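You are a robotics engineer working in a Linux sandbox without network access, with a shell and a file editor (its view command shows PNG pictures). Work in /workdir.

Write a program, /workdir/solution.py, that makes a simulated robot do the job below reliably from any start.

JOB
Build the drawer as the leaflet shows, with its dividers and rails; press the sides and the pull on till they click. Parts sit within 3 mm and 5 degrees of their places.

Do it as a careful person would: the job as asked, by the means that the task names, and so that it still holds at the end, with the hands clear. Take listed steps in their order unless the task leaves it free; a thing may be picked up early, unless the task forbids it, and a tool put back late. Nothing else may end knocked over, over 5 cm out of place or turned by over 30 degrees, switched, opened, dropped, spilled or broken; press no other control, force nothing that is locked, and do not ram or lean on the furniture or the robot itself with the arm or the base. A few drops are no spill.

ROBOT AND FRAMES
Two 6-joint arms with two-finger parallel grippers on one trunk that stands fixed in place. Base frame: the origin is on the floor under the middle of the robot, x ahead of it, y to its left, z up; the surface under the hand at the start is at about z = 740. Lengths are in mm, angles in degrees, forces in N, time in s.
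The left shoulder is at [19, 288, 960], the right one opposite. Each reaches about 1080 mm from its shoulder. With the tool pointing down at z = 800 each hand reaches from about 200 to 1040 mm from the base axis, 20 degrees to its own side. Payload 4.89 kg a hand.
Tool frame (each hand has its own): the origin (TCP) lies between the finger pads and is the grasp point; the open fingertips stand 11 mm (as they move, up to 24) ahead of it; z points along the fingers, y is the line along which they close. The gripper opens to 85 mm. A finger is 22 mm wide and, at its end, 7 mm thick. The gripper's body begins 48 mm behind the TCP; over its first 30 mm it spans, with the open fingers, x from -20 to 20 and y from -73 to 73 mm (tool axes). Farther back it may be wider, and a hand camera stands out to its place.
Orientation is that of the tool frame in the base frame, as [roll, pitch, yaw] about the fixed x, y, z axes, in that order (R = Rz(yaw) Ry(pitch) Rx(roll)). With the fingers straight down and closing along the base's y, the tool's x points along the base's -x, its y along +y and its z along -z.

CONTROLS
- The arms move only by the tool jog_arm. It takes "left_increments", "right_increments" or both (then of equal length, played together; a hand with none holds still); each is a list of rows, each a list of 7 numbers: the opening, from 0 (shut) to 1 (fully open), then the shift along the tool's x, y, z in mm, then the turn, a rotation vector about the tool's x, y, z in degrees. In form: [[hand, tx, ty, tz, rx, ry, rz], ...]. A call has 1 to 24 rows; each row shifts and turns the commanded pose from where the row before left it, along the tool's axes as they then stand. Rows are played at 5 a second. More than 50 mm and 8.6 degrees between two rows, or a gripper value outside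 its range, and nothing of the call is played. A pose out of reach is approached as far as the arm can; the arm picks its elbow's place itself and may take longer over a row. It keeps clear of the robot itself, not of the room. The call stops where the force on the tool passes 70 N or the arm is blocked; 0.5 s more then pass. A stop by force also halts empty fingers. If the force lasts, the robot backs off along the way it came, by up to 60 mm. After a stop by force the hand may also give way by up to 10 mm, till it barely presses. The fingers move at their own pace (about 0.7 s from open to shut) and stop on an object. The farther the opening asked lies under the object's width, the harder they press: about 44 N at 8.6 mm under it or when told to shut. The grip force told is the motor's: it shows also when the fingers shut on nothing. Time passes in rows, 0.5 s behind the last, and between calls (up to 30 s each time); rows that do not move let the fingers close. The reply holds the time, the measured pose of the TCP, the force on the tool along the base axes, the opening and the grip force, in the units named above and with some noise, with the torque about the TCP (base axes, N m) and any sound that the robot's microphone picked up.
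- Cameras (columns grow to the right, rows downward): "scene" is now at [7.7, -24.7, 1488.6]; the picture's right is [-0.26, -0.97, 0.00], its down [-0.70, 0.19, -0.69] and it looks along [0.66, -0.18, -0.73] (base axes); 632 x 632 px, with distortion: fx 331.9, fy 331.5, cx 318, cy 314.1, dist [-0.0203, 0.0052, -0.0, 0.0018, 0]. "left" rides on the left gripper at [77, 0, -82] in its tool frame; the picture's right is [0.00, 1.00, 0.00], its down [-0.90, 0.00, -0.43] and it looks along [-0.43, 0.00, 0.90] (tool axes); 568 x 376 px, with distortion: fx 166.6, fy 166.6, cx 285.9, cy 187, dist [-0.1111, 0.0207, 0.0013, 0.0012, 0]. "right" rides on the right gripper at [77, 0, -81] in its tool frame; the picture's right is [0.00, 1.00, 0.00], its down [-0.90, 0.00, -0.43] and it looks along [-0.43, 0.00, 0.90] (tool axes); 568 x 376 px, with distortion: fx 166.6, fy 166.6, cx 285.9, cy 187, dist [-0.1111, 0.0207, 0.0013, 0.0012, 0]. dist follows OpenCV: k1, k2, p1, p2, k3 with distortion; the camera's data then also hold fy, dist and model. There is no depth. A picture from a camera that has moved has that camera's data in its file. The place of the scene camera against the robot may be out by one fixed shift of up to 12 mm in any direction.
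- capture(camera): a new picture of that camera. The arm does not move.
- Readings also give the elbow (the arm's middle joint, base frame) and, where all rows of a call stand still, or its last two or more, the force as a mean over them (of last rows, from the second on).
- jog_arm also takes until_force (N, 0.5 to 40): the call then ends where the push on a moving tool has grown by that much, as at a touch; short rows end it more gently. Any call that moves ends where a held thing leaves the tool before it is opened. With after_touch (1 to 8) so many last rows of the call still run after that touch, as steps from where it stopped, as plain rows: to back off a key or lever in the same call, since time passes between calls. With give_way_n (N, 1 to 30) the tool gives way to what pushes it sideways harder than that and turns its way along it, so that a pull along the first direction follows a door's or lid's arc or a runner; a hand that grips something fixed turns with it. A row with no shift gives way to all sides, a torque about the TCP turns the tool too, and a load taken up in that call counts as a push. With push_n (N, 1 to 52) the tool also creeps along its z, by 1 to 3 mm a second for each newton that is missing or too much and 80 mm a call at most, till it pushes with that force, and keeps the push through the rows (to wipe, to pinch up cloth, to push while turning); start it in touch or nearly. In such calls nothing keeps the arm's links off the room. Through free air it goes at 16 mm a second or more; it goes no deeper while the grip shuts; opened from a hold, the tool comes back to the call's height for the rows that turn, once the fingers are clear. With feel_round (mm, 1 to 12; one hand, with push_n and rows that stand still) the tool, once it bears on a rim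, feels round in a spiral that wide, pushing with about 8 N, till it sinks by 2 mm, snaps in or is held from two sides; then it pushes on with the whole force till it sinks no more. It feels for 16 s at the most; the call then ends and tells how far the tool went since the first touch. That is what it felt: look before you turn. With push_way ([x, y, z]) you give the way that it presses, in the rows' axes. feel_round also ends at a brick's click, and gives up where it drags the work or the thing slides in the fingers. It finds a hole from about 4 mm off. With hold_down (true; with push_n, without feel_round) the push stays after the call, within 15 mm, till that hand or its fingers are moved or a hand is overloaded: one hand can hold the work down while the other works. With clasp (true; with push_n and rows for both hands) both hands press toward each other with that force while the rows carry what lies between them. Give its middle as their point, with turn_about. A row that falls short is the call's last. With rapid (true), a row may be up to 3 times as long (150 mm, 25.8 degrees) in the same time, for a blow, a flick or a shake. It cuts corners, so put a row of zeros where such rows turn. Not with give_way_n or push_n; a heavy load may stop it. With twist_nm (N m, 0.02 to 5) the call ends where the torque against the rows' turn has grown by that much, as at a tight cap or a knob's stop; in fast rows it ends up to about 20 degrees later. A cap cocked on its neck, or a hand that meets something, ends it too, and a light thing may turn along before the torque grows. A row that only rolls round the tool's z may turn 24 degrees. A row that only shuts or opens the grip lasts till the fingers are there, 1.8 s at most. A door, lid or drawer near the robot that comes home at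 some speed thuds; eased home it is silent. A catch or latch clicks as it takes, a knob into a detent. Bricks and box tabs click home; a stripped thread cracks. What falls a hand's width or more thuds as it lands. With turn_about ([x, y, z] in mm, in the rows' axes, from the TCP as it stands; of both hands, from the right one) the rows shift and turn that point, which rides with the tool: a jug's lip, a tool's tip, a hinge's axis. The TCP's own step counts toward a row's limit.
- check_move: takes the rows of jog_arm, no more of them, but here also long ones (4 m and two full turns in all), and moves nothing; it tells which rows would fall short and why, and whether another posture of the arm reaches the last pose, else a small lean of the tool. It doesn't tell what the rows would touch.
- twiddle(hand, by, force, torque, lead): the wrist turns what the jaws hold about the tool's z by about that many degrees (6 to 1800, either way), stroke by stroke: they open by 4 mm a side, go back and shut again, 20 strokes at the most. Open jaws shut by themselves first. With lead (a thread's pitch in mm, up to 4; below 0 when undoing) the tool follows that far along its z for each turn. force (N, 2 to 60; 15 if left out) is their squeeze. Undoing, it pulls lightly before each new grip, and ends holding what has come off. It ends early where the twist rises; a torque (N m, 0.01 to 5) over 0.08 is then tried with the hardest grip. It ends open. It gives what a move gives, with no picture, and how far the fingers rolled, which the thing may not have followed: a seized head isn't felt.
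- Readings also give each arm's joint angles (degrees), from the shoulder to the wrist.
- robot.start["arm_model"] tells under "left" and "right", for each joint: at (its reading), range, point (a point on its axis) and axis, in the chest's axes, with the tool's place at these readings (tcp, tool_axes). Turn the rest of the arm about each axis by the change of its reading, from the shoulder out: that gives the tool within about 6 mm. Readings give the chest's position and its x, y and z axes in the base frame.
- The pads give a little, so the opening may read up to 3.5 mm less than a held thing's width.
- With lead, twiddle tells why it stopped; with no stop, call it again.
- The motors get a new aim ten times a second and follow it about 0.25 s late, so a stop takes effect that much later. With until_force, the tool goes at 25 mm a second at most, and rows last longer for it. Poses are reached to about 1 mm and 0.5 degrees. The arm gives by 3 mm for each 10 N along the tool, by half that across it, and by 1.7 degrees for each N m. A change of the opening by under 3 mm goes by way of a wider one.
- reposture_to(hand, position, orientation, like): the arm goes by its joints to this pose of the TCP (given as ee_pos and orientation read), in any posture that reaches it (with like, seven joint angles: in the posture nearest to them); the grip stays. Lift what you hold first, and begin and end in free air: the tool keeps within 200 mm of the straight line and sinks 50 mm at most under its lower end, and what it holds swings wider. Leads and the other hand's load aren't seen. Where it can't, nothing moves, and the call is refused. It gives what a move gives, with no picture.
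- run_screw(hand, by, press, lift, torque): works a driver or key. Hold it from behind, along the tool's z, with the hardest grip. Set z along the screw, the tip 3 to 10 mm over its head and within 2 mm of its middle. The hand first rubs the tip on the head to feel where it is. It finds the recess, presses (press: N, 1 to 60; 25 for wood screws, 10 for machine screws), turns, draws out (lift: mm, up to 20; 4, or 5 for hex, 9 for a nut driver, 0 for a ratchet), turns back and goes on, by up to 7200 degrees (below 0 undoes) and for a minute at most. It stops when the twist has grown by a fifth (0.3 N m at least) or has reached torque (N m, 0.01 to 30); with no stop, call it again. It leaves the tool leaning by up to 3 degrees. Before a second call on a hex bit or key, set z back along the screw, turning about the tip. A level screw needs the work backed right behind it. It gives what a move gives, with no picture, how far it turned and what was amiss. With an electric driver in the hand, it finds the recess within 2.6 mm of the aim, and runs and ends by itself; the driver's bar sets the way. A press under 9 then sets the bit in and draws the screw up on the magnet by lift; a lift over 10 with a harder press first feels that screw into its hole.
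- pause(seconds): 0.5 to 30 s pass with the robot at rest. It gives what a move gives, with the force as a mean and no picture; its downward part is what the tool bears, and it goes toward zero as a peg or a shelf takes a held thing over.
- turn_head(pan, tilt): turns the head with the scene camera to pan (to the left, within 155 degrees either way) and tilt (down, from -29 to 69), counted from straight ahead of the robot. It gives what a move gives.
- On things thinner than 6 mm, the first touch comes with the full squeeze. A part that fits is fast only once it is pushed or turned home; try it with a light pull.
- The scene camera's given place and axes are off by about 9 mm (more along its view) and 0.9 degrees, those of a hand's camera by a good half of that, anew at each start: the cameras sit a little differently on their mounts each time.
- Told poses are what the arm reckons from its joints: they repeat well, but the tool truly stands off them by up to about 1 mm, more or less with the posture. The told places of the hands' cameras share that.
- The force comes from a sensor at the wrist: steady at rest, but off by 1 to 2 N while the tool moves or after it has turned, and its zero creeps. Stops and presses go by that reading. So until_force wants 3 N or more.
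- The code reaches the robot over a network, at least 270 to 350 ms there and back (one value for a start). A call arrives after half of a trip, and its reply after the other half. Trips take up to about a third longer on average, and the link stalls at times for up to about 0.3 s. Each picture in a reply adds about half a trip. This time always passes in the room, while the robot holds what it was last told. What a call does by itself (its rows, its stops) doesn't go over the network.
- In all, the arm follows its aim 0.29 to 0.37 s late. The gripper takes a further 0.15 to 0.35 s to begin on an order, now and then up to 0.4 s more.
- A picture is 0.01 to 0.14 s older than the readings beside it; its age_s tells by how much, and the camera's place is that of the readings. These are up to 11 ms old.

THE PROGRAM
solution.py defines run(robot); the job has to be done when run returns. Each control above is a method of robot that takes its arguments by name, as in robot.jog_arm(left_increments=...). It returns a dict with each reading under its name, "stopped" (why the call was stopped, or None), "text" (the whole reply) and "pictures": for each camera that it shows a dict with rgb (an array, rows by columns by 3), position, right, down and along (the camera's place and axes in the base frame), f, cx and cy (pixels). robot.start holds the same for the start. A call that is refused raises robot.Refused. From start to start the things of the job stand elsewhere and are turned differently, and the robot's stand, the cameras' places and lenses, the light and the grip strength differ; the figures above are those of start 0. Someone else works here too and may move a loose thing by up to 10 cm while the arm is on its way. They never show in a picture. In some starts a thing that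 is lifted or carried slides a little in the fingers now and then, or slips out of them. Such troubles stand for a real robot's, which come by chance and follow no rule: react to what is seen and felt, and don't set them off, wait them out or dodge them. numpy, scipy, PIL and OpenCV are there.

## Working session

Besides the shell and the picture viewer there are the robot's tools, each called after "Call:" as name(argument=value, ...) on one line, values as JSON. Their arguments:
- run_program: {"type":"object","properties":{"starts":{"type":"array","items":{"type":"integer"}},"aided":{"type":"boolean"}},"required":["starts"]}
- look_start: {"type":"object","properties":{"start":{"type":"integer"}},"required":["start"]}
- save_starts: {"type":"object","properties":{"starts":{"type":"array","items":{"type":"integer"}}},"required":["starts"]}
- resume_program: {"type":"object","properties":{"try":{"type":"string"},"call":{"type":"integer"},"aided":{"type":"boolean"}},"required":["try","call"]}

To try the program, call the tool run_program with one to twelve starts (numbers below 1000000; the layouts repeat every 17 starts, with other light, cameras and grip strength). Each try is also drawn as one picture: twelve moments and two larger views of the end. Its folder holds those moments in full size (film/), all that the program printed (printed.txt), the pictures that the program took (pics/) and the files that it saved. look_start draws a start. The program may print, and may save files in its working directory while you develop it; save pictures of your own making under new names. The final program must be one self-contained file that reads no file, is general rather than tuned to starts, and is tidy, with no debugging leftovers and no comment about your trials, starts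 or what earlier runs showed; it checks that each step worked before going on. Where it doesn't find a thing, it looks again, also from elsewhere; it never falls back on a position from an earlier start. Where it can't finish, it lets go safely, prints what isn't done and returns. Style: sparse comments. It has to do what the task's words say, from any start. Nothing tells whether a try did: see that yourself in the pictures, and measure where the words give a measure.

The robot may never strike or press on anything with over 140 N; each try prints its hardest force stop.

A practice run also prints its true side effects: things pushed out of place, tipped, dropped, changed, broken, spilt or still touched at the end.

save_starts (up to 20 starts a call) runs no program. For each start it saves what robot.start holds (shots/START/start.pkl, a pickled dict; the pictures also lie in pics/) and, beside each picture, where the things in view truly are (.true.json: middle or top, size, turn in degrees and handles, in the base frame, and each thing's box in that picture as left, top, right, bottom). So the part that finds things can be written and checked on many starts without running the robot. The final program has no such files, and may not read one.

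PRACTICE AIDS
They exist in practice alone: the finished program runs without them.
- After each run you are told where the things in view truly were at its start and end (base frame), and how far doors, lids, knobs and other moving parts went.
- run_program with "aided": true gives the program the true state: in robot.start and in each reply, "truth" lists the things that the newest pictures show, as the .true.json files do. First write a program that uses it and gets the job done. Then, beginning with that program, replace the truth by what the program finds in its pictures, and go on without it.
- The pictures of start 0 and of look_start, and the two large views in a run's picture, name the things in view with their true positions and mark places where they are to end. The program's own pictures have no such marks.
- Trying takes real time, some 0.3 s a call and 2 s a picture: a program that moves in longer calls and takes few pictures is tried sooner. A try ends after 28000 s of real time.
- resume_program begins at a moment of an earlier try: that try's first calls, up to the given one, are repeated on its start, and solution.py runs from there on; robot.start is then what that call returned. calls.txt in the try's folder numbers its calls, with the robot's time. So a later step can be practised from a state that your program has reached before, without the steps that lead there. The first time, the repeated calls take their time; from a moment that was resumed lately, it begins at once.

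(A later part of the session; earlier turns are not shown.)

View /workdir/view/a.png

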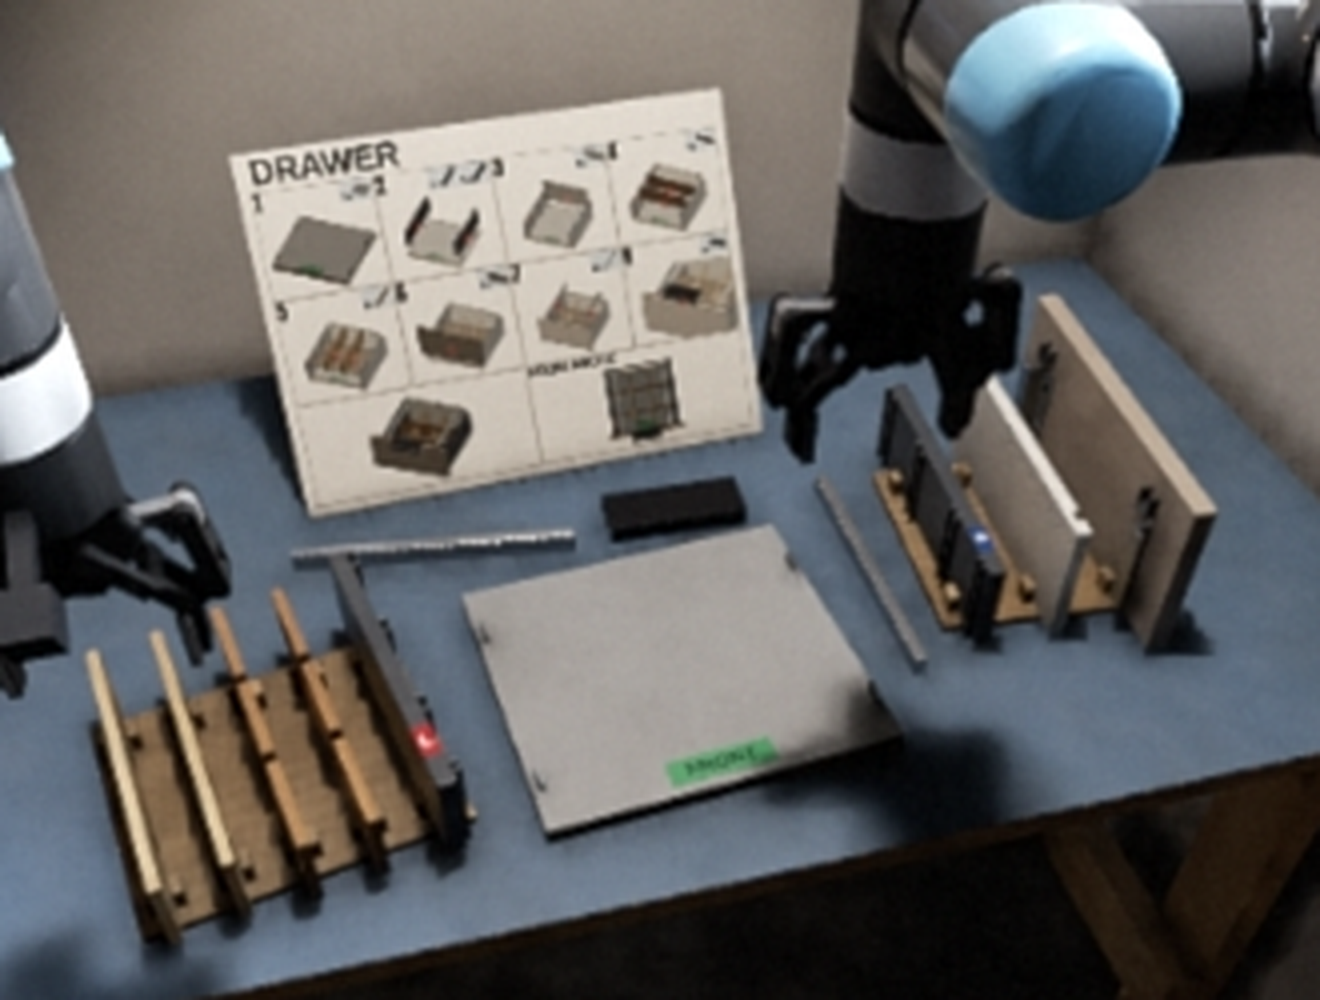

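View /workdir/view/b.png

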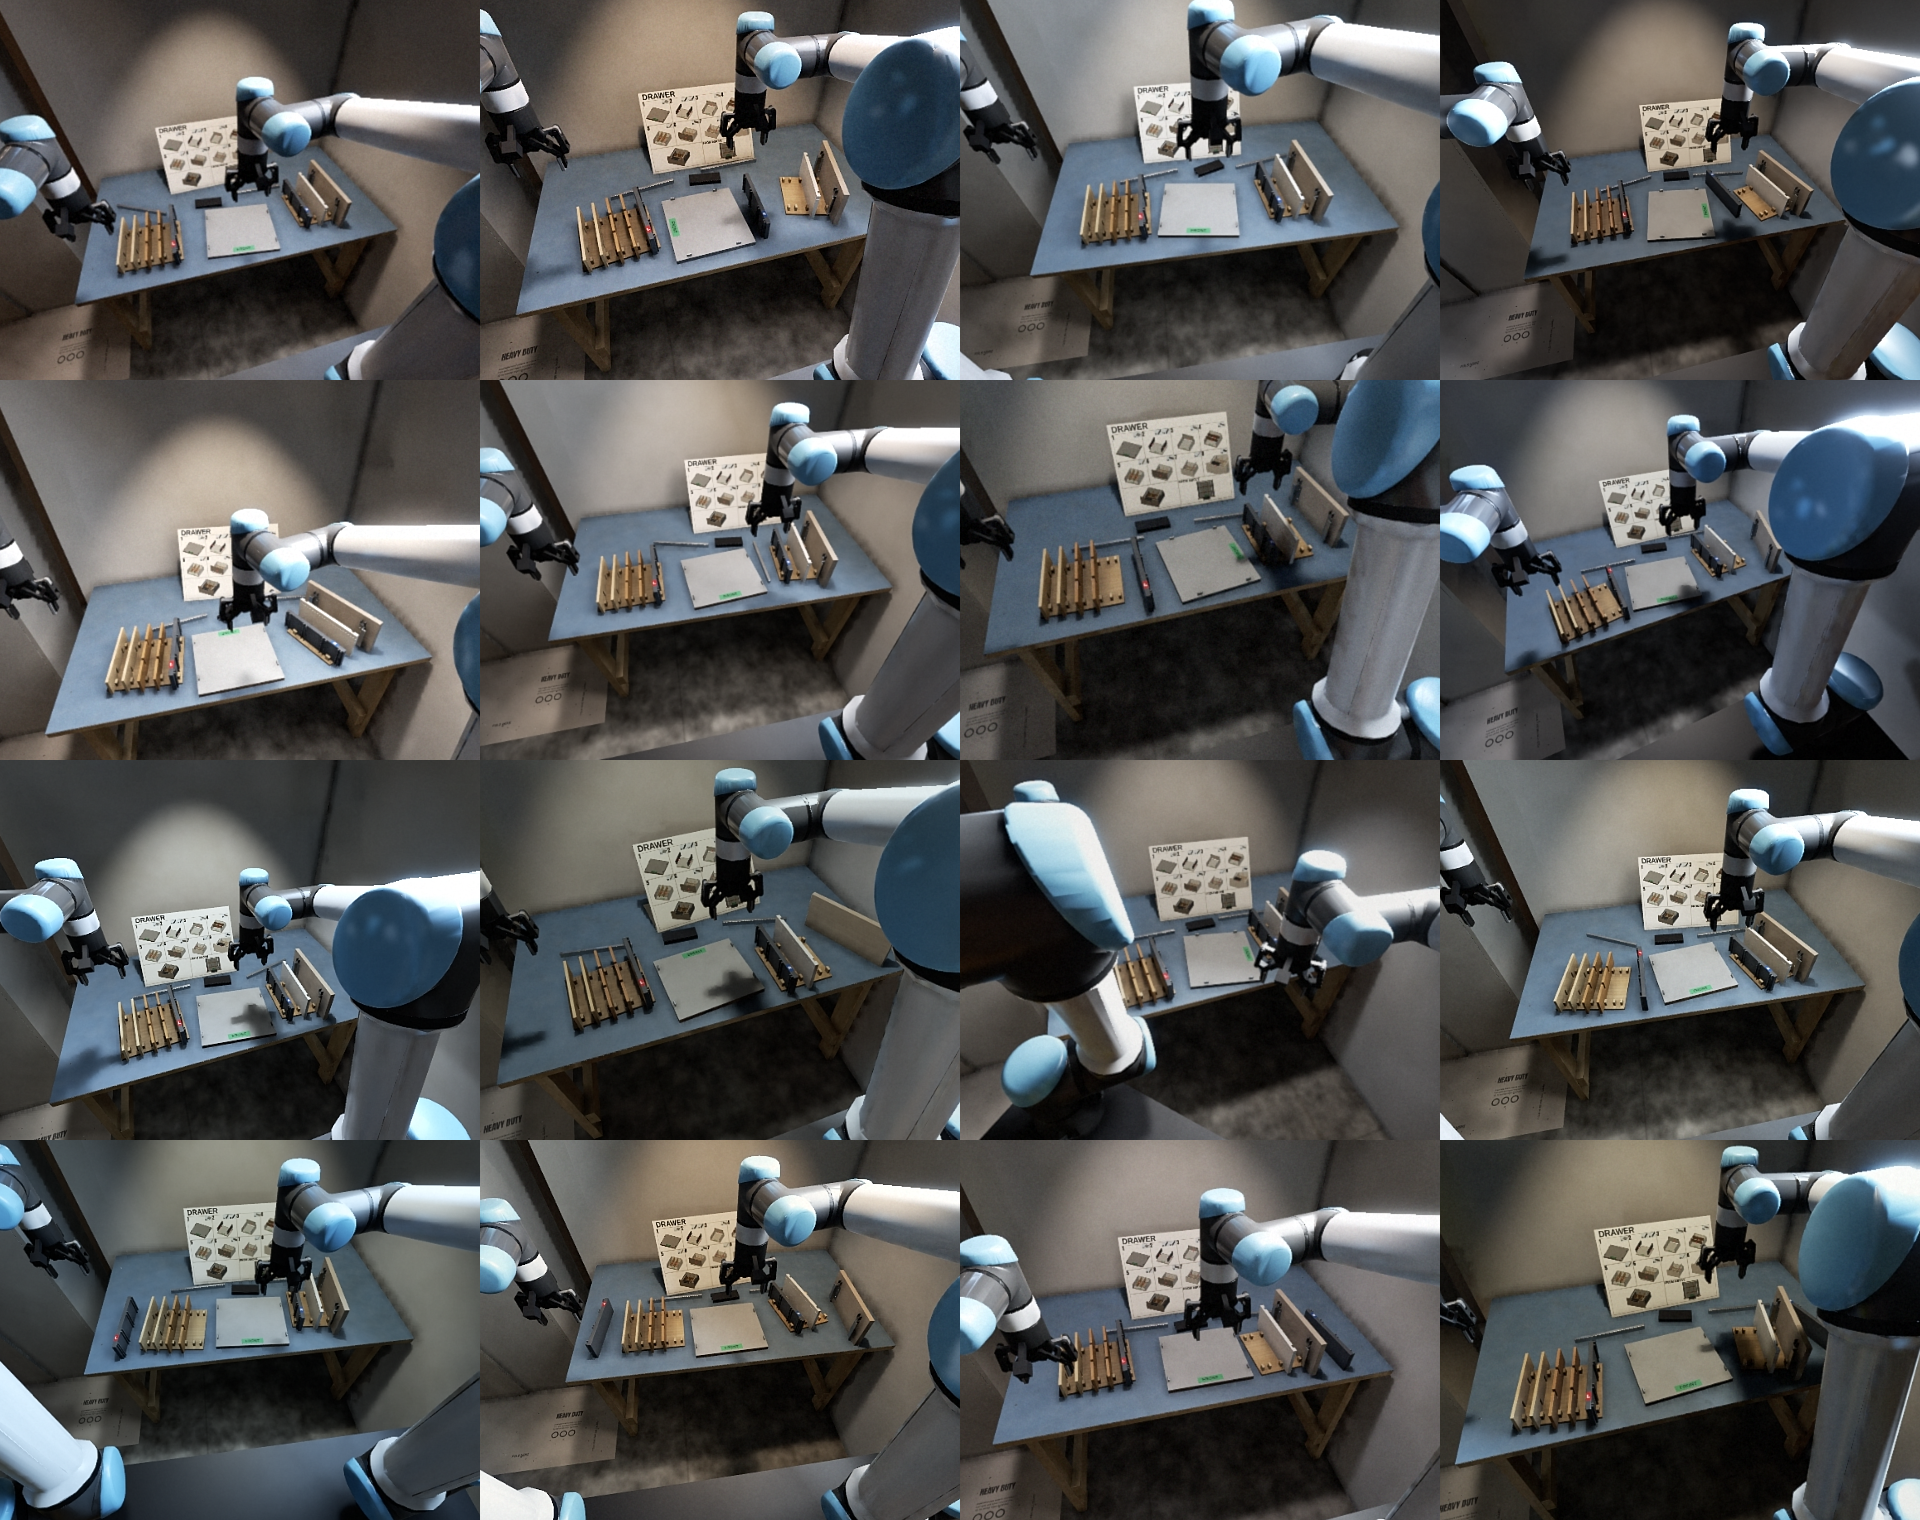

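Call:
look_start(start=2)

```text
time_s: 0.0
left_ee_pos: [634.1, 209.6, 1077.2]
left_orientation: [179.9, 0.1, 179.9]
left_force: [0.0, 0.0, 0.0]
left_wrist_torque: [0.0, 0.0, 0.0]
left_finger_gap: 85.2
left_grip_force: 0.0
left_joint angles: [7.5, 14.7, 0.0, 82.9, 97.7, 90.1, 7.4]
left_elbow: [166.0, 398.8, 1371.1]
right_ee_pos: [668.6, -289.3, 1036.9]
right_orientation: [180.0, 0.1, -179.9]
right_force: [0.0, 0.0, 0.0]
right_wrist_torque: [0.0, 0.0, 0.0]
right_finger_gap: 85.2
right_grip_force: 0.1
right_joint angles: [-0.3, 17.2, 0.0, 85.7, 103.0, 90.0, -0.4]
right_elbow: [184.9, -414.0, 1366.0]
chest position: [-0.1, 0.1, 959.9]
chest axes: [[1.0, -0.0004, 0.0], [0.0004, 1.0, 0.0], [0.0, 0.0, 1.0]]
head pan, tilt: [-15.9, 46.5]
pictures: runs/002_start2/pics/000_scene.png, runs/002_start2/pics/000_right.png, runs/002_start2/pics/000_left.png
```

View /workdir/runs/002_start2/pics/000_scene.png

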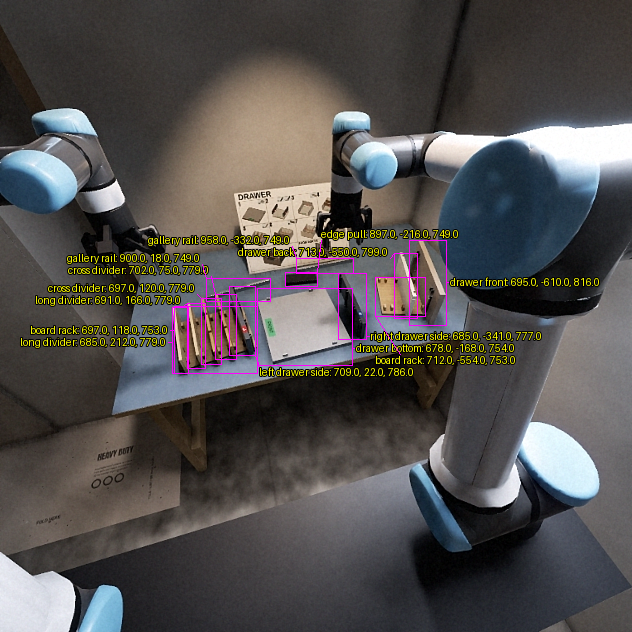

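View /workdir/shots/2/pics/000_right.png

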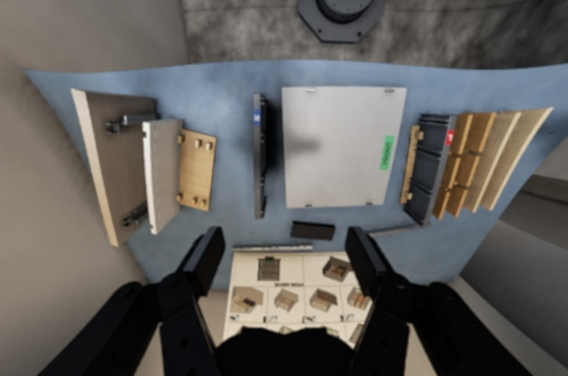

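```bash
cd /workdir; python3 - <<'E'
import pickle,numpy as np
for i in range(17):
    s=pickle.load(open(f'shots/{i}/start.pkl','rb'))
    print(i,s['left_ee_pos'],s['left_orientation'],s['right_ee_pos'],s['right_orientation'],s['head pan, tilt'],s['chest position'])
    for c,p in s['pictures'].items(): print('     ',c,p['rgb'].shape,p['f'],p['cx'],p['cy'],p['dist'],p['position'],p['model'])
E
```

```text
0 [545.7, 128.2, 993.5] [179.9, 0.0, 179.9] [595.0, -316.7, 1018.3] [180.0, -0.1, -180.0] [-14.8, 46.7] [0.1, 0.0, 960.2]
      scene (632, 632, 3) 331.9 318.0 314.1 [-0.0203  0.0052 -0.      0.0018  0.    ] [   7.7  -24.7 1488.6] radial
      right (376, 568, 3) 166.6 285.9 187.0 [-0.1111  0.0207  0.0013  0.0012  0.    ] [ 517.3 -315.8 1099.7] radial
      left (376, 568, 3) 166.6 285.9 187.0 [-0.1111  0.0207  0.0013  0.0012  0.    ] [ 468.5  128.2 1074.1] radial
1 [511.5, 227.8, 1016.8] [180.0, -0.1, 179.9] [521.7, -205.0, 1041.7] [180.0, 0.0, 179.9] [-15.3, 44.6] [0.1, 0.2, 960.0]
      scene (632, 632, 3) 249.6 318.0 314.1 [-0.0203  0.0052 -0.      0.0018  0.    ] [   9.8  -26.2 1492.3] radial
      right (376, 568, 3) 166.6 285.9 187.0 [-0.1111  0.0207  0.0013  0.0012  0.    ] [ 444.7 -206.  1122.9] radial
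      left (376, 568, 3) 166.6 285.9 187.0 [-0.1111  0.0207  0.0013  0.0012  0.    ] [ 434.7  227.3 1097.6] radial
2 [634.1, 209.6, 1077.2] [179.9, 0.1, 179.9] [668.6, -289.3, 1036.9] [180.0, 0.1, -179.9] [-15.9, 46.5] [-0.1, 0.1, 959.9]
      scene (632, 632, 3) 302.6 318.0 314.1 [-0.0203  0.0052 -0.      0.0018  0.    ] [   7.5  -26.6 1488.9] radial
      right (376, 568, 3) 166.6 285.9 187.0 [-0.1111  0.0207  0.0013  0.0012  0.    ] [ 590.2 -288.9 1118. ] radial
      left (376, 568, 3) 166.6 285.9 187.0 [-0.1111  0.0207  0.0013  0.0012  0.    ] [ 556.6  209.6 1157.7] radial
3 [650.6, 367.7, 1060.7] [-180.0, 0.0, 179.9] [546.7, -122.8, 1086.4] [179.9, 0.1, 179.9] [-9.1, 48.0] [-0.1, -0.0, 959.9]
      scene (632, 632, 3) 278.1 318.0 314.1 [-0.0203  0.0052 -0.      0.0018  0.    ] [   8.1  -15.2 1486.4] radial
      right (376, 568, 3) 166.6 285.9 187.0 [-0.1111  0.0207  0.0013  0.0012  0.    ] [ 470.4 -123.9 1167.8] radial
      left (376, 568, 3) 166.6 285.9 187.0 [-0.1111  0.0207  0.0013  0.0012  0.    ] [ 574.1  367.6 1141.5] radial
4 [636.9, 214.2, 1040.2] [180.0, 0.0, 179.9] [629.7, -312.0, 1084.9] [-180.0, 0.0, 179.9] [-13.7, 46.6] [-0.1, 0.0, 960.0]
      scene (632, 632, 3) 257.0 318.0 314.1 [-0.0203  0.0052 -0.      0.0018  0.    ] [   8.2  -23.  1488.7] radial
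      right (376, 568, 3) 166.6 285.9 187.0 [-0.1111  0.0207  0.0013  0.0012  0.    ] [ 551.4 -312.2 1166.2] radial
      left (376, 568, 3) 166.6 285.9 187.0 [-0.1111  0.0207  0.0013  0.0012  0.    ] [ 559.7  214.3 1121.1] radial
5 [654.8, 386.7, 1039.2] [180.0, 0.0, 179.9] [541.8, -144.0, 990.5] [180.0, 0.0, 180.0] [-11.8, 36.8] [-0.2, 0.0, 960.1]
      scene (632, 632, 3) 281.3 318.0 314.1 [-0.0203  0.0052 -0.      0.0018  0.    ] [  18.6  -21.8 1506.2] radial
      right (376, 568, 3) 166.6 285.9 187.0 [-0.1111  0.0207  0.0013  0.0012  0.    ] [ 464.1 -142.7 1071.6] radial
      left (376, 568, 3) 166.6 285.9 187.0 [-0.1111  0.0207  0.0013  0.0012  0.    ] [ 577.7  387.4 1120. ] radial
6 [577.4, 310.3, 986.2] [180.0, 0.0, 180.0] [602.3, -276.7, 1021.2] [-179.9, 0.0, 179.9] [-11.5, 48.7] [0.1, -0.1, 960.0]
      scene (632, 632, 3) 266.0 318.0 314.1 [-0.0203  0.0052 -0.      0.0018  0.    ] [   6.7  -18.8 1485.3] radial
      right (376, 568, 3) 166.6 285.9 187.0 [-0.1111  0.0207  0.0013  0.0012  0.    ] [ 526.4 -276.9 1102.5] radial
      left (376, 568, 3) 166.6 285.9 187.0 [-0.1111  0.0207  0.0013  0.0012  0.    ] [ 501.2  310.1 1067. ] radial
7 [580.7, 264.8, 1011.7] [-180.0, 0.0, 180.0] [697.7, -390.2, 995.8] [-179.9, 0.0, -180.0] [-15.8, 50.0] [-0.1, 0.1, 959.8]
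      scene (632, 632, 3) 330.0 318.0 314.1 [-0.0203  0.0052 -0.      0.0018  0.    ] [   3.4  -25.3 1483.1] radial
      right (376, 568, 3) 166.6 285.9 187.0 [-0.1111  0.0207  0.0013  0.0012  0.    ] [ 620.9 -391.1 1076.9] radial
      left (376, 568, 3) 166.6 285.9 187.0 [-0.1111  0.0207  0.0013  0.0012  0.    ] [ 504.1  264.3 1092.3] radial
8 [582.2, 133.4, 1009.1] [-180.0, -0.1, 180.0] [632.0, -310.3, 1037.9] [-180.0, 0.0, 180.0] [-23.3, 47.0] [-0.1, -0.1, 960.0]
      scene (632, 632, 3) 255.5 318.0 314.1 [-0.0203  0.0052 -0.      0.0018  0.    ] [   2.7  -38.3 1488.1] radial
      right (376, 568, 3) 166.6 285.9 187.0 [-0.1111  0.0207  0.0013  0.0012  0.    ] [ 554.5 -308.9 1118.8] radial
      left (376, 568, 3) 166.6 285.9 187.0 [-0.1111  0.0207  0.0013  0.0012  0.    ] [ 505.   133.8 1089.5] radial
9 [621.7, 148.8, 1060.2] [180.0, 0.0, -179.9] [634.7, -280.1, 996.8] [180.0, 0.0, 179.9] [-18.3, 40.2] [0.1, -0.1, 960.2]
      scene (632, 632, 3) 257.3 318.0 314.1 [-0.0203  0.0052 -0.      0.0018  0.    ] [  12.6  -32.5 1500.1] radial
      right (376, 568, 3) 166.6 285.9 187.0 [-0.1111  0.0207  0.0013  0.0012  0.    ] [ 556.7 -279.1 1078. ] radial
      left (376, 568, 3) 166.6 285.9 187.0 [-0.1111  0.0207  0.0013  0.0012  0.    ] [ 544.   148.5 1140.9] radial
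10 [626.9, 246.0, 1014.3] [-180.0, -0.1, -180.0] [615.4, -256.2, 1013.7] [180.0, 0.0, 179.9] [-19.7, 46.9] [-0.1, -0.2, 959.9]
      scene (632, 632, 3) 319.6 318.0 314.1 [-0.0203  0.0052 -0.      0.0018  0.    ] [   5.1  -32.6 1488.3] radial
      right (376, 568, 3) 166.6 285.9 187.0 [-0.1111  0.0207  0.0013  0.0012  0.    ] [ 539.7 -255.5 1095. ] radial
      left (376, 568, 3) 166.6 285.9 187.0 [-0.1111  0.0207  0.0013  0.0012  0.    ] [ 550.6  246.4 1094.8] radial
11 [413.1, 632.2, 1047.4] [-180.0, 0.0, -180.0] [466.9, 82.0, 995.1] [-180.0, 0.0, 180.0] [26.7, 45.8] [0.2, 0.1, 959.9]
      scene (632, 632, 3) 290.1 318.0 314.1 [-0.0203  0.0052 -0.      0.0018  0.    ] [1.4000e+00 4.3900e+01 1.4901e+03] radial
      right (376, 568, 3) 166.6 285.9 187.0 [-0.1111  0.0207  0.0013  0.0012  0.    ] [ 390.3   83.4 1076.2] radial
      left (376, 568, 3) 166.6 285.9 187.0 [-0.1111  0.0207  0.0013  0.0012  0.    ] [ 336.1  632.7 1128.1] radial
12 [676.3, 371.8, 1087.7] [-179.9, 0.2, 179.7] [565.0, -245.7, 1063.4] [-180.0, 0.0, 179.9] [-10.4, 45.0] [-0.1, -0.1, 960.0]
      scene (632, 632, 3) 283.2 318.0 314.1 [-0.0203  0.0052 -0.      0.0018  0.    ] [  11.2  -17.8 1491.5] radial
      right (376, 568, 3) 166.6 285.9 187.0 [-0.1111  0.0207  0.0013  0.0012  0.    ] [ 486.9 -244.7 1144.7] radial
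      left (376, 568, 3) 166.6 285.9 187.0 [-0.1111  0.0207  0.0013  0.0012  0.    ] [ 598.6  372.4 1168.1] radial
13 [677.0, 428.3, 1021.0] [180.0, 0.0, -180.0] [530.8, -180.6, 1010.8] [-180.0, 0.0, -180.0] [-6.9, 55.9] [0.0, -0.1, 960.0]
      scene (632, 632, 3) 247.8 318.0 314.1 [-0.0203  0.0052 -0.      0.0018  0.    ] [  -1.6  -10.3 1473.9] radial
      right (376, 568, 3) 166.6 285.9 187.0 [-0.1111  0.0207  0.0013  0.0012  0.    ] [ 453.7 -178.6 1092.3] radial
      left (376, 568, 3) 166.6 285.9 187.0 [-0.1111  0.0207  0.0013  0.0012  0.    ] [ 599.7  429.  1101.6] radial
14 [582.2, 345.5, 987.9] [180.0, 0.0, 179.9] [571.7, -167.6, 1041.6] [180.0, 0.0, 180.0] [-8.6, 52.6] [-0.0, 0.1, 960.1]
      scene (632, 632, 3) 256.9 318.0 314.1 [-0.0203  0.0052 -0.      0.0018  0.    ] [   2.5  -13.4 1479. ] radial
      right (376, 568, 3) 166.6 285.9 187.0 [-0.1111  0.0207  0.0013  0.0012  0.    ] [ 496.3 -167.9 1122.9] radial
      left (376, 568, 3) 166.6 285.9 187.0 [-0.1111  0.0207  0.0013  0.0012  0.    ] [ 506.   345.6 1068.7] radial
15 [520.4, 208.4, 992.7] [180.0, 0.0, 179.9] [532.9, -173.6, 1027.9] [180.0, 0.0, 179.9] [-12.6, 44.2] [0.0, 0.0, 959.9]
      scene (632, 632, 3) 317.3 318.0 314.1 [-0.0203  0.0052 -0.      0.0018  0.    ] [  11.3  -21.7 1492.9] radial
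      right (376, 568, 3) 166.6 285.9 187.0 [-0.1111  0.0207  0.0013  0.0012  0.    ] [ 454.6 -172.8 1109.2] radial
      left (376, 568, 3) 166.6 285.9 187.0 [-0.1111  0.0207  0.0013  0.0012  0.    ] [ 443.   208.5 1073.2] radial
16 [639.0, 315.8, 1003.1] [180.0, 0.0, 180.0] [709.0, -355.9, 1018.4] [-179.8, 0.1, 180.0] [-15.5, 45.8] [0.1, 0.0, 960.1]
      scene (632, 632, 3) 325.3 318.0 314.1 [-0.0203  0.0052 -0.      0.0018  0.    ] [   8.4  -26.2 1490.1] radial
      right (376, 568, 3) 166.6 285.9 187.0 [-0.1111  0.0207  0.0013  0.0012  0.    ] [ 630.9 -356.1 1099.7] radial
      left (376, 568, 3) 166.6 285.9 187.0 [-0.1111  0.0207  0.0013  0.0012  0.    ] [ 562.   315.8 1084. ] radial
```

```bash
mkdir -p /workdir/dev; cd /workdir; cat > dev/lib0.py <<'E'
import numpy as np, pickle, os
from scipy.spatial.transform import Rotation as Rot
def Rz(a): return Rot.from_euler('z',a,degrees=True).as_matrix()
def Ry(a): return Rot.from_euler('y',a,degrees=True).as_matrix()
def Rx(a): return Rot.from_euler('x',a,degrees=True).as_matrix()
DOWN=np.diag([-1.,1,-1])
CAM=np.array([77,0,-81.5])
class B:
    def __init__(s,robot):
        s.r=robot; s.last=robot.start; s.g={'left':1.,'right':1.}; s.n=0; s.shots=[]
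    def pose(s,h):
        return np.array(s.last[h+'_ee_pos']),Rot.from_euler('xyz',s.last[h+'_orientation'],degrees=True).as_matrix()
    def move(s,h,p,R=None,g=None,step=45,**kw):
        p0,R0=s.pose(h)
        if R is None: R=R0
        if g is not None: s.g[h]=g
        p=np.array(p,float)
        rv=Rot.from_matrix(R0.T@R).as_rotvec(degrees=True)
        n=int(max(1,np.ceil(np.linalg.norm(p-p0)/step),np.ceil(np.linalg.norm(rv)/8)))
        rows=[];Rc=R0
        for i in range(n):
            rows.append([s.g[h],*(Rc.T@(p-p0)/n),*(rv/n)])
            Rc=Rc@Rot.from_rotvec(rv/n,degrees=True).as_matrix()
        for i in range(0,n,24):
            s.last=s.r.jog_arm(**{h+'_increments':[[float(x) for x in r] for r in rows[i:i+24]]},**kw)
            if s.last['stopped']: print('stopped',s.last['stopped']);break
        q,Q=s.pose(h)
        print(h,'to',p.round(1),'err',(q-p).round(1),Rot.from_matrix(R.T@Q).as_rotvec(degrees=True).round(1),s.last[h+'_force'],'t',s.last['time_s'],list(s.last.get('pictures',{})))
        return s.last
    def snap(s,h,tag=''):
        r=s.r.capture(camera=h); s.last=r
        d=dict(r['pictures'][h]); d['tag']=tag; d['cam']=h; d['truth']=r.get('truth'); d['read']={k:v for k,v in r.items() if k not in('pictures','truth')}
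        s.shots.append(d)
        return d
    def save(s): pickle.dump(s.shots,open('shots.pkl','wb'))
E
cat > dev/ex1.py <<'E'
def run(robot):
    b=B(robot)
    print(robot.start.get('truth'))
    b.move('left',[500,350,1050])
    b.move('right',[600,-250,1050],g=0)
    print(b.last['text'])
    R=Rz(0)@Ry(-30)@DOWN
    b.move('right',np.array([750,-230,1000])-R@CAM,R)
    d=b.snap('right','leaf'); print(d['truth'])
    print(b.last['text'])
    b.save()
E
cat dev/lib0.py dev/ex1.py > solution.py
```

```text
(no output)
```

Call:
run_program(starts=[0], aided=true)

```text
start 0: the program ran to its end; ended at 7 s after 4 calls; force stops 0; side effects: none; picture: runs/003_start0/film.png
truly, at the start (base frame, mm): drawer bottom middle [690.0, -221.0, 754.0], turned -86.0 degrees; drawer back middle [771.0, -534.0, 799.0], turned -5.0 degrees; drawer front middle [765.0, -596.0, 816.0], turned -5.0 degrees; cross divider middle [671.0, 37.0, 779.0], turned 11.0 degrees; long divider middle [653.0, 128.0, 779.0], turned 11.0 degrees; cross divider middle [662.0, 83.0, 779.0], turned 11.0 degrees; long divider middle [645.0, 173.0, 779.0], turned 11.0 degrees; gallery rail middle [873.0, -65.0, 749.0], turned 171.0 degrees; gallery rail middle [760.0, -407.0, 749.0], turned -91.0 degrees; left drawer side middle [681.0, -15.0, 786.0], turned -79.0 degrees; right drawer side middle [776.0, -469.0, 786.0], turned -95.0 degrees; edge pull middle [873.0, -273.0, 749.0], turned -92.0 degrees; board rack middle [663.0, 81.0, 753.0], turned -79.0 degrees; board rack middle [770.0, -538.0, 753.0], turned -95.0 degrees
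truly, at the end (base frame, mm): drawer bottom middle [690.0, -221.0, 754.0], turned -86.0 degrees; drawer back middle [771.0, -534.0, 799.0], turned -5.0 degrees; drawer front middle [765.0, -596.0, 816.0], turned -5.0 degrees; cross divider middle [671.0, 37.0, 779.0], turned 11.0 degrees; long divider middle [653.0, 128.0, 779.0], turned 11.0 degrees; cross divider middle [662.0, 83.0, 779.0], turned 11.0 degrees; long divider middle [645.0, 173.0, 779.0], turned 11.0 degrees; gallery rail middle [873.0, -65.0, 749.0], turned 171.0 degrees; gallery rail middle [760.0, -407.0, 749.0], turned -91.0 degrees; left drawer side middle [681.0, -15.0, 786.0], turned -79.0 degrees; right drawer side middle [776.0, -469.0, 786.0], turned -95.0 degrees; edge pull middle [873.0, -273.0, 749.0], turned -92.0 degrees; drawer leaflet middle [1055.0, -172.0, 873.0], turned -88.0 degrees; board rack middle [770.0, -538.0, 753.0], turned -95.0 degrees; board rack middle [663.0, 81.0, 753.0], turned -79.0 degrees
89.8, 3.8]
right_elbow: [128.2, -409.1, 1379.0]
right joints allow a turn about the tool's z of: [170.0, -170.0]
chest position: [0.1, 0.0, 960.2]
chest axes: [[1.0, 0.0, 0.0], [0.0, 1.0, 0.0], [0.0, 0.0, 1.0]]
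head pan, tilt: [-14.8, 46.7]
right to [ 857.4 -230.   967.9] err [ 0.6 -0.1  0.2] [ 0.2  0.1 -0.2] [-1.6, 1.1, -0.8] t 6.4 []
[{'name': 'drawer bottom', 'centre': [690.0, -221.0, 754.0], 'size': [270.0, 250.0, 28.0], 'yaw': -86.0, 'tilt': 0, 'foot_top_z': [740.0, 768.0]}, {'name': 'drawer back', 'centre': [771.0, -534.0, 799.0], 'size': [241.0, 12.0, 100.0], 'yaw': -5.0, 'tilt': 0, 'foot_top_z': [749.0, 849.0]}, {'name': 'drawer front', 'centre': [765.0, -596.0, 816.0], 'size': [300.0, 34.0, 134.0], 'yaw': -5.0, 'tilt': 0, 'foot_top_z': [749.0, 883.0]}, {'name': 'cross divider', 'centre': [671.0, 37.0, 779.0], 'size': [241.0, 8.0, 60.0], 'yaw': 11.0, 'tilt': 0, 'foot_top_z': [749.0, 809.0]}, {'name': 'long divider', 'centre': [653.0, 128.0, 779.0], 'size': [228.0, 8.0, 60.0], 'yaw': 11.0, 'tilt': 0, 'foot_top_z': [749.0, 809.0]}, {'name': 'cross divider', 'centre': [662.0, 83.0, 779.0], 'size': [241.0, 8.0, 60.0], 'yaw': 11.0, 'tilt': 0, 'foot_top_z': [749.0, 809.0]}, {'name': 'long divider', 'centre': [645.0, 173.0, 779.0], 'size': [228.0, 8.0, 60.0], 'yaw': 11.0, 'tilt': 0, 'foot_top_z': [749.0, 809.0]}, {'name': 'gallery rail', 'centre': [873.0, -65.0, 749.0], 'size': [10.0, 237.0, 18.0], 'yaw': 171.0, 'tilt': 0, 'foot_top_z': [740.0, 758.0]}, {'name': 'gallery rail', 'centre': [760.0, -407.0, 749.0], 'size': [10.0, 237.0, 18.0], 'yaw': -91.0, 'tilt': 0, 'foot_top_z': [740.0, 758.0]}, {'name': 'left drawer side', 'centre': [681.0, -15.0, 786.0], 'size': [20.0, 250.0, 75.0], 'yaw': -79.0, 'tilt': 0, 'foot_top_z': [749.0, 824.0]}, {'name': 'right drawer side', 'centre': [776.0, -469.0, 786.0], 'size': [20.0, 250.0, 75.0], 'yaw': -95.0, 'tilt': 0, 'foot_top_z': [749.0, 824.0]}, {'name': 'edge pull', 'centre': [873.0, -273.0, 749.0], 'size': [120.0, 46.0, 19.0], 'yaw': -92.0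, 'tilt': 0, 'foot_top_z': [740.0, 759.0]}, {'name': 'drawer leaflet', 'centre': [1055.0, -172.0, 873.0], 'size': [420.0, 193.0, 265.0], 'yaw': -88.0, 'tilt': 0, 'foot_top_z': [740.0, 1005.0]}, {'name': 'board rack', 'centre': [770.0, -538.0, 753.0], 'size': [176.0, 200.0, 27.0], 'yaw': -95.0, 'tilt': 0, 'foot_top_z': [740.0, 767.0]}, {'name': 'board rack', 'centre': [663.0, 81.0, 753.0], 'size': [232.0, 200.0, 27.0], 'yaw': -79.0, 'tilt': 0, 'foot_top_z': [740.0, 767.0]}]
taken
```

```bash
cd /workdir; ls -R runs/003_start0; cat runs/003_start0/calls.txt; cut -c1-400 runs/003_start0/printed.txt
```

```text
runs/003_start0:
calls.txt
film
film.png
pics
printed.txt
shots.pkl
solution.py

runs/003_start0/film:
00_0s.png
01_0s.png
02_0s.png
03_6s.png
04_6s.png
05_6s.png
06_6s.png
07_6s.png
08_6s.png
09_7s.png
10_7s.png
11_7s.png

runs/003_start0/pics:
000_left.json
000_left.png
000_right.json
000_right.png
000_scene.json
000_scene.png
005_right.json
005_right.png
1 2.0 s jog_arm
2 4.0 s jog_arm
3 6.4 s jog_arm
4 6.7 s capture
[{'name': 'drawer bottom', 'centre': [690.0, -221.0, 754.0], 'size': [270.0, 250.0, 28.0], 'yaw': -86.0, 'tilt': 0, 'foot_top_z': [740.0, 768.0]}, {'name': 'drawer back', 'centre': [771.0, -534.0, 799.0], 'size': [241.0, 12.0, 100.0], 'yaw': -5.0, 'tilt': 0, 'foot_top_z': [749.0, 849.0]}, {'name': 'drawer front', 'centre': [765.0, -596.0, 816.0], 'size': [300.0, 34.0, 134.0], 'yaw': -5.0, 'tilt': 
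left to [ 500.  350. 1050.] err [-0.8 -0.1  0.2] [ 0.3  0.  -0. ] [0.0, -0.1, 0.8] t 2.0 []
right to [ 600. -250. 1050.] err [0.1 0.  0. ] [-0.2  0.1  0.1] [-0.2, 0.0, -0.1] t 4.0 []
time_s: 4.0
left_ee_pos: [499.6, 350.6, 1050.2]
left_orientation: [-180.0, 0.0, 179.9]
left_force: [0.0, 0.6, 0.2]
left_wrist_torque: [-0.1, -0.02, -0.01]
left_finger_gap: 85.2
left_grip_force: 0.1
left_joint angles: [-8.5, -7.7, 0.0, 110.8, 103.1, 90.0, -8.6]
left_elbow: [4.0, 405.0, 1380.8]
right_ee_pos: [600.1, -250.0, 1050.0]
right_orientation: [179.8, -0.2, 179.9]
right_force: [-0.2, 0.0, -0.1]
right_wrist_torque: [-0.03, -0.04, 0.0]
right_finger_gap: 0.0
right_grip_force: 24.9
right_joint angles: [3.7, 9.3, 0.0, 93.5, 102.6, 89.8, 3.8]
right_elbow: [128.2, -409.1, 1379.0]
right joints allow a turn about the tool's z of: [170.0, -170.0]
chest position: [0.1, 0.0, 960.2]
chest axes: [[1.0, 0.0, 0.0], [0.0, 1.0, 0.0], [0.0, 0.0, 1.0]]
head pan, tilt: [-14.8, 46.7]
right to [ 857.4 -230.   967.9] err [ 0.6 -0.1  0.2] [ 0.2  0.1 -0.2] [-1.6, 1.1, -0.8] t 6.4 []
[{'name': 'drawer bottom', 'centre': [690.0, -221.0, 754.0], 'size': [270.0, 250.0, 28.0], 'yaw': -86.0, 'tilt': 0, 'foot_top_z': [740.0, 768.0]}, {'name': 'drawer back', 'centre': [771.0, -534.0, 799.0], 'size': [241.0, 12.0, 100.0], 'yaw': -5.0, 'tilt': 0, 'foot_top_z': [749.0, 849.0]}, {'name': 'drawer front', 'centre': [765.0, -596.0, 816.0], 'size': [300.0, 34.0, 134.0], 'yaw': -5.0, 'tilt': 
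taken
```

View /workdir/runs/003_start0/film.png

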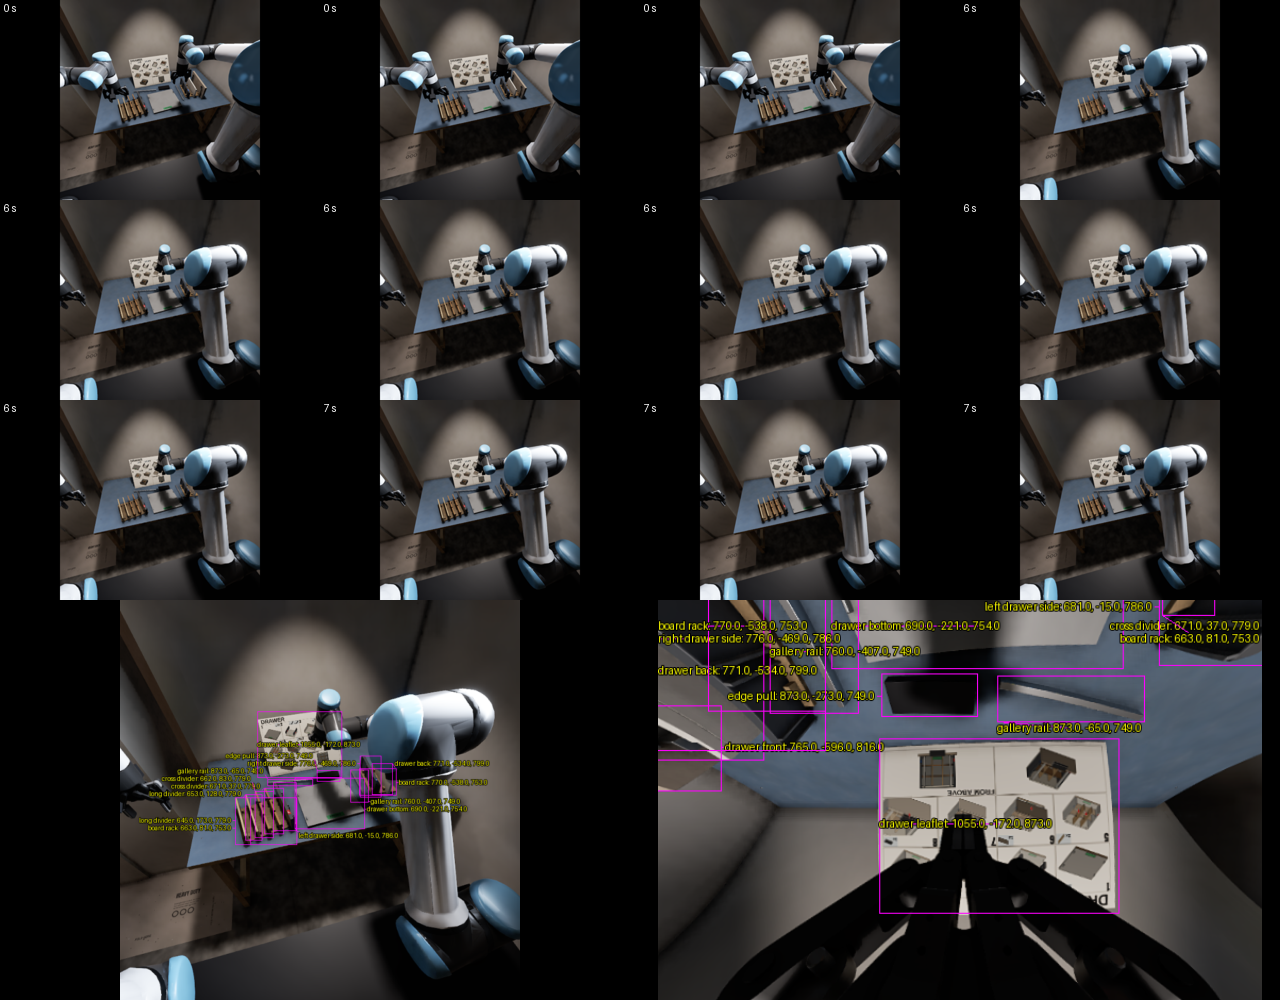

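```bash
cd /workdir; cat > dev/ex1.py <<'E'
def run(robot):
    b=B(robot)
    b.move('left',[450,450,1050])
    b.move('right',[600,-250,1050],g=1)
    Y=Rz(2)
    c=np.array([1055,-172,740.])
    o=c+Y@np.array([-96.5,0,0]); up=Y@np.array([.454,0,.891]); n=Y@np.array([.891,0,-.454]); rt=Y@np.array([0,-1.,0])
    R=Y@Ry(-70)@DOWN
    b.move('right',o+up*150-n*260-R@CAM,R)
    b.snap('right','all')
    for v,us in((235,(-150,-50,50,150)),(150,(150,50,-50,-150)),(65,(-100,100))):
        for u in us:
            b.move('right',o+up*v+rt*u-n*118-R@CAM,R)
            b.snap('right',f'{u},{v}')
    b.move('right',o+up*150-n*260-R@CAM,R)
    b.save()
E
cat dev/lib0.py dev/ex1.py > solution.py
```

```text
(no output)
```

Call:
run_program(starts=[0], aided=true)

```text
start 0: the program crashed; ended at 7 s after 4 calls; force stops 0; side effects: none; picture: runs/004_start0/film.png
truly, at the start (base frame, mm): drawer bottom middle [690.0, -221.0, 754.0], turned -86.0 degrees; drawer back middle [771.0, -534.0, 799.0], turned -5.0 degrees; drawer front middle [765.0, -596.0, 816.0], turned -5.0 degrees; cross divider middle [671.0, 37.0, 779.0], turned 11.0 degrees; long divider middle [653.0, 128.0, 779.0], turned 11.0 degrees; cross divider middle [662.0, 83.0, 779.0], turned 11.0 degrees; long divider middle [645.0, 173.0, 779.0], turned 11.0 degrees; gallery rail middle [873.0, -65.0, 749.0], turned 171.0 degrees; gallery rail middle [760.0, -407.0, 749.0], turned -91.0 degrees; left drawer side middle [681.0, -15.0, 786.0], turned -79.0 degrees; right drawer side middle [776.0, -469.0, 786.0], turned -95.0 degrees; edge pull middle [873.0, -273.0, 749.0], turned -92.0 degrees; board rack middle [663.0, 81.0, 753.0], turned -79.0 degrees; board rack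 middle [770.0, -538.0, 753.0], turned -95.0 degrees
truly, at the end (base frame, mm): drawer bottom middle [690.0, -221.0, 754.0], turned -86.0 degrees; drawer back middle [771.0, -534.0, 799.0], turned -5.0 degrees; drawer front middle [765.0, -596.0, 816.0], turned -5.0 degrees; cross divider middle [671.0, 37.0, 779.0], turned 11.0 degrees; long divider middle [653.0, 128.0, 779.0], turned 11.0 degrees; cross divider middle [662.0, 83.0, 779.0], turned 11.0 degrees; long divider middle [645.0, 173.0, 779.0], turned 11.0 degrees; gallery rail middle [873.0, -65.0, 749.0], turned 171.0 degrees; gallery rail middle [760.0, -407.0, 749.0], turned -91.0 degrees; left drawer side middle [681.0, -15.0, 786.0], turned -79.0 degrees; right drawer side middle [776.0, -469.0, 786.0], turned -95.0 degrees; edge pull middle [873.0, -273.0, 749.0], turned -92.0 degrees; drawer leaflet middle [1055.0, -172.0, 873.0], turned -88.0 degrees
left to [ 450.  450. 1050.] err [-0.3 -0.6 -0.7] [ 0.3 -0.1  0. ] [0.3, 0.2, 1.3] t 2.6 []
right to [ 600. -250. 1050.] err [ 0.1  0.4 -0.6] [ 0.2  0.1 -0. ] [-0.1, -0.6, -0.1] t 3.9 []
right to [ 898.  -177.5 1036.2] err [ 0.4 -0.4  1. ] [0.1 0.2 0.3] [-4.2, 2.3, -2.0] t 6.8 []
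Traceback (most recent call last):
  File "solution.py", line 48, in run
    b.move('right',o+up*v+rt*u-n*118-R@CAM,R)
    ~~~~~~^^^^^^^^^^^^^^^^^^^^^^^^^^^^^^^^^^^
  File "solution.py", line 14, in move
    p0,R0=s.pose(h)
          ~~~~~~^^^
  File "solution.py", line 12, in pose
    return np.array(s.last[h+'_ee_pos']),Rot.from_euler('xyz',s.last[h+'_orientation'],degrees=True).as_matrix()
                    ~~~~~~^^^^^^^^^^^^^
KeyError: 'right_ee_pos'
```

```bash
cd /workdir; sed -i "s/r=s.r.capture(camera=h); s.last=r/r=s.r.capture(camera=h)/; s/d\['read'\]={k:v for k,v in r.items()/d['read']={k:v for k,v in s.last.items()/" dev/lib0.py
cat dev/lib0.py dev/ex1.py > solution.py
```

```text
(no output)
```

Call:
run_program(starts=[0], aided=true)

```text
start 0: the program ran to its end; ended at 31 s after 25 calls; force stops 0; side effects: none; picture: runs/005_start0/film.png
truly, at the start (base frame, mm): drawer bottom middle [690.0, -221.0, 754.0], turned -86.0 degrees; drawer back middle [771.0, -534.0, 799.0], turned -5.0 degrees; drawer front middle [765.0, -596.0, 816.0], turned -5.0 degrees; cross divider middle [671.0, 37.0, 779.0], turned 11.0 degrees; long divider middle [653.0, 128.0, 779.0], turned 11.0 degrees; cross divider middle [662.0, 83.0, 779.0], turned 11.0 degrees; long divider middle [645.0, 173.0, 779.0], turned 11.0 degrees; gallery rail middle [873.0, -65.0, 749.0], turned 171.0 degrees; gallery rail middle [760.0, -407.0, 749.0], turned -91.0 degrees; left drawer side middle [681.0, -15.0, 786.0], turned -79.0 degrees; right drawer side middle [776.0, -469.0, 786.0], turned -95.0 degrees; edge pull middle [873.0, -273.0, 749.0], turned -92.0 degrees; board rack middle [663.0, 81.0, 753.0], turned -79.0 degrees; board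 rack middle [770.0, -538.0, 753.0], turned -95.0 degrees
truly, at the end (base frame, mm): drawer bottom middle [690.0, -221.0, 754.0], turned -86.0 degrees; drawer back middle [771.0, -534.0, 799.0], turned -5.0 degrees; drawer front middle [765.0, -596.0, 816.0], turned -5.0 degrees; cross divider middle [671.0, 37.0, 779.0], turned 11.0 degrees; long divider middle [653.0, 128.0, 779.0], turned 11.0 degrees; cross divider middle [662.0, 83.0, 779.0], turned 11.0 degrees; long divider middle [645.0, 173.0, 779.0], turned 11.0 degrees; gallery rail middle [873.0, -65.0, 749.0], turned 171.0 degrees; gallery rail middle [760.0, -407.0, 749.0], turned -91.0 degrees; left drawer side middle [681.0, -15.0, 786.0], turned -79.0 degrees; right drawer side middle [776.0, -469.0, 786.0], turned -95.0 degrees; edge pull middle [873.0, -273.0, 749.0], turned -92.0 degrees; drawer leaflet middle [1055.0, -172.0, 873.0], turned -88.0 degrees
left to [ 450.  450. 1050.] err [ 0.1 -0.4 -0.1] [ 0.3  0.  -0. ] [0.1, 0.4, 0.8] t 2.4 []
right to [ 600. -250. 1050.] err [ 0.7 -0.3 -0.2] [0.2 0.1 0.1] [-0.8, 0.5, 0.2] t 3.7 []
right to [ 898.  -177.5 1036.2] err [-0.7  1.   1.1] [0.  0.1 0.3] [-4.9, 3.0, -1.4] t 6.7 []
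right to [1057.7  -21.8 1047.4] err [-3.9 -1.5 -0.3] [-0.2  0.1  0. ] [-4.7, 3.1, -1.9] t 9.2 []
right to [1061.2 -121.8 1047.4] err [ 0.4 -0.6  0.7] [-0.2 -0.5 -0.4] [-4.3, 3.5, -2.3] t 11.1 []
right to [1064.7 -221.7 1047.4] err [-0.4  0.5 -0.5] [0.1 0.1 0.4] [-4.2, 3.5, -2.1] t 13.1 []
right to [1068.2 -321.6 1047.4] err [ 0.1 -0.5  0.7] [-0.1  0.3 -0.2] [-4.7, 3.4, -1.7] t 15.0 []
right to [1029.6 -323.   971.7] err [ 0.6  0.3 -0.1] [-0.2 -0.4  0.1] [-4.3, 3.5, -2.1] t 16.8 []
right to [1026.1 -223.   971.7] err [ 0.5  0.  -1. ] [ 0.4  0.3 -0.1] [-4.4, 3.3, -1.9] t 18.8 []
right to [1022.7 -123.1  971.7] err [ 0.  -1.5  0.2] [-0.  -0.1  0.2] [-4.5, 3.6, -1.5] t 21.6 []
right to [1019.2  -23.2  971.7] err [-0.2  1.  -0.2] [ 0.   0.1 -0.2] [-4.2, 3.5, -2.0] t 24.5 []
right to [982.3 -74.5 896. ] err [-0.  -0.3  0.3] [ 0.  -0.  -0.2] [-4.9, 3.2, -1.2] t 26.4 []
right to [ 989.3 -274.4  896. ] err [ 0.1  0.5 -0.8] [-0.1 -0.2  0.2] [-4.3, 3.5, -2.0] t 28.8 []
right to [ 898.  -177.5 1036.2] err [ 0.1  0.1 -0.2] [-0.1  0.2 -0. ] [-4.3, 3.4, -1.9] t 31.1 []
```

```bash
cd /workdir; cat > dev/cam.py <<'E'
import numpy as np, cv2, pickle
def proj(p,X):
    X=np.asarray(X,float); d=X-p['position']
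    z=d@p['along']; x=d@p['right']/z; y=d@p['down']/z
    k1,k2,p1,p2,k3=p['dist']; r2=x*x+y*y
    s=1+k1*r2+k2*r2*r2+k3*r2**3
    xd=x*s+2*p1*x*y+p2*(r2+2*x*x); yd=y*s+p1*(r2+2*y*y)+2*p2*x*y
    return np.stack([p['f']*xd+p['cx'],p['fy']*yd+p['cy']],-1),z
def rect(p,o,u,v,ur,vr,res):
    U,V=np.meshgrid(np.arange(*ur,res*np.sign(ur[1]-ur[0])),np.arange(*vr,res*np.sign(vr[1]-vr[0])))
    X=np.array(o)+U[...,None]*np.array(u)+V[...,None]*np.array(v)
    q,z=proj(p,X); q[z<1]=-1
    return cv2.remap(p['rgb'],q[...,0].astype('f4'),q[...,1].astype('f4'),cv2.INTER_LANCZOS4)
def save(n,im): cv2.imwrite('/workdir/view/'+n+'.png',im[...,::-1] if im.ndim==3 else im)
def grid(ims,c):
    h=max(i.shape[0] for i in ims); w=max(i.shape[1] for i in ims)
    r=-(-len(ims)//c); G=np.zeros((r*h,c*w,3),'u1')
    for k,i in enumerate(ims): G[k//c*h:k//c*h+i.shape[0],k%c*w:k%c*w+i.shape[1]]=i
    return G
def gam(im,g=.6): return (255*(im/255.)**g).astype('u1')
E
python3 - <<'E'
import sys; sys.path.insert(0,'dev')
from cam import *; from lib0 import *
S=pickle.load(open('runs/005_start0/shots.pkl','rb'))
save('a',grid([s['rgb'][::-1,::-1] for s in S],3))
E
```

```text
(no output)
```

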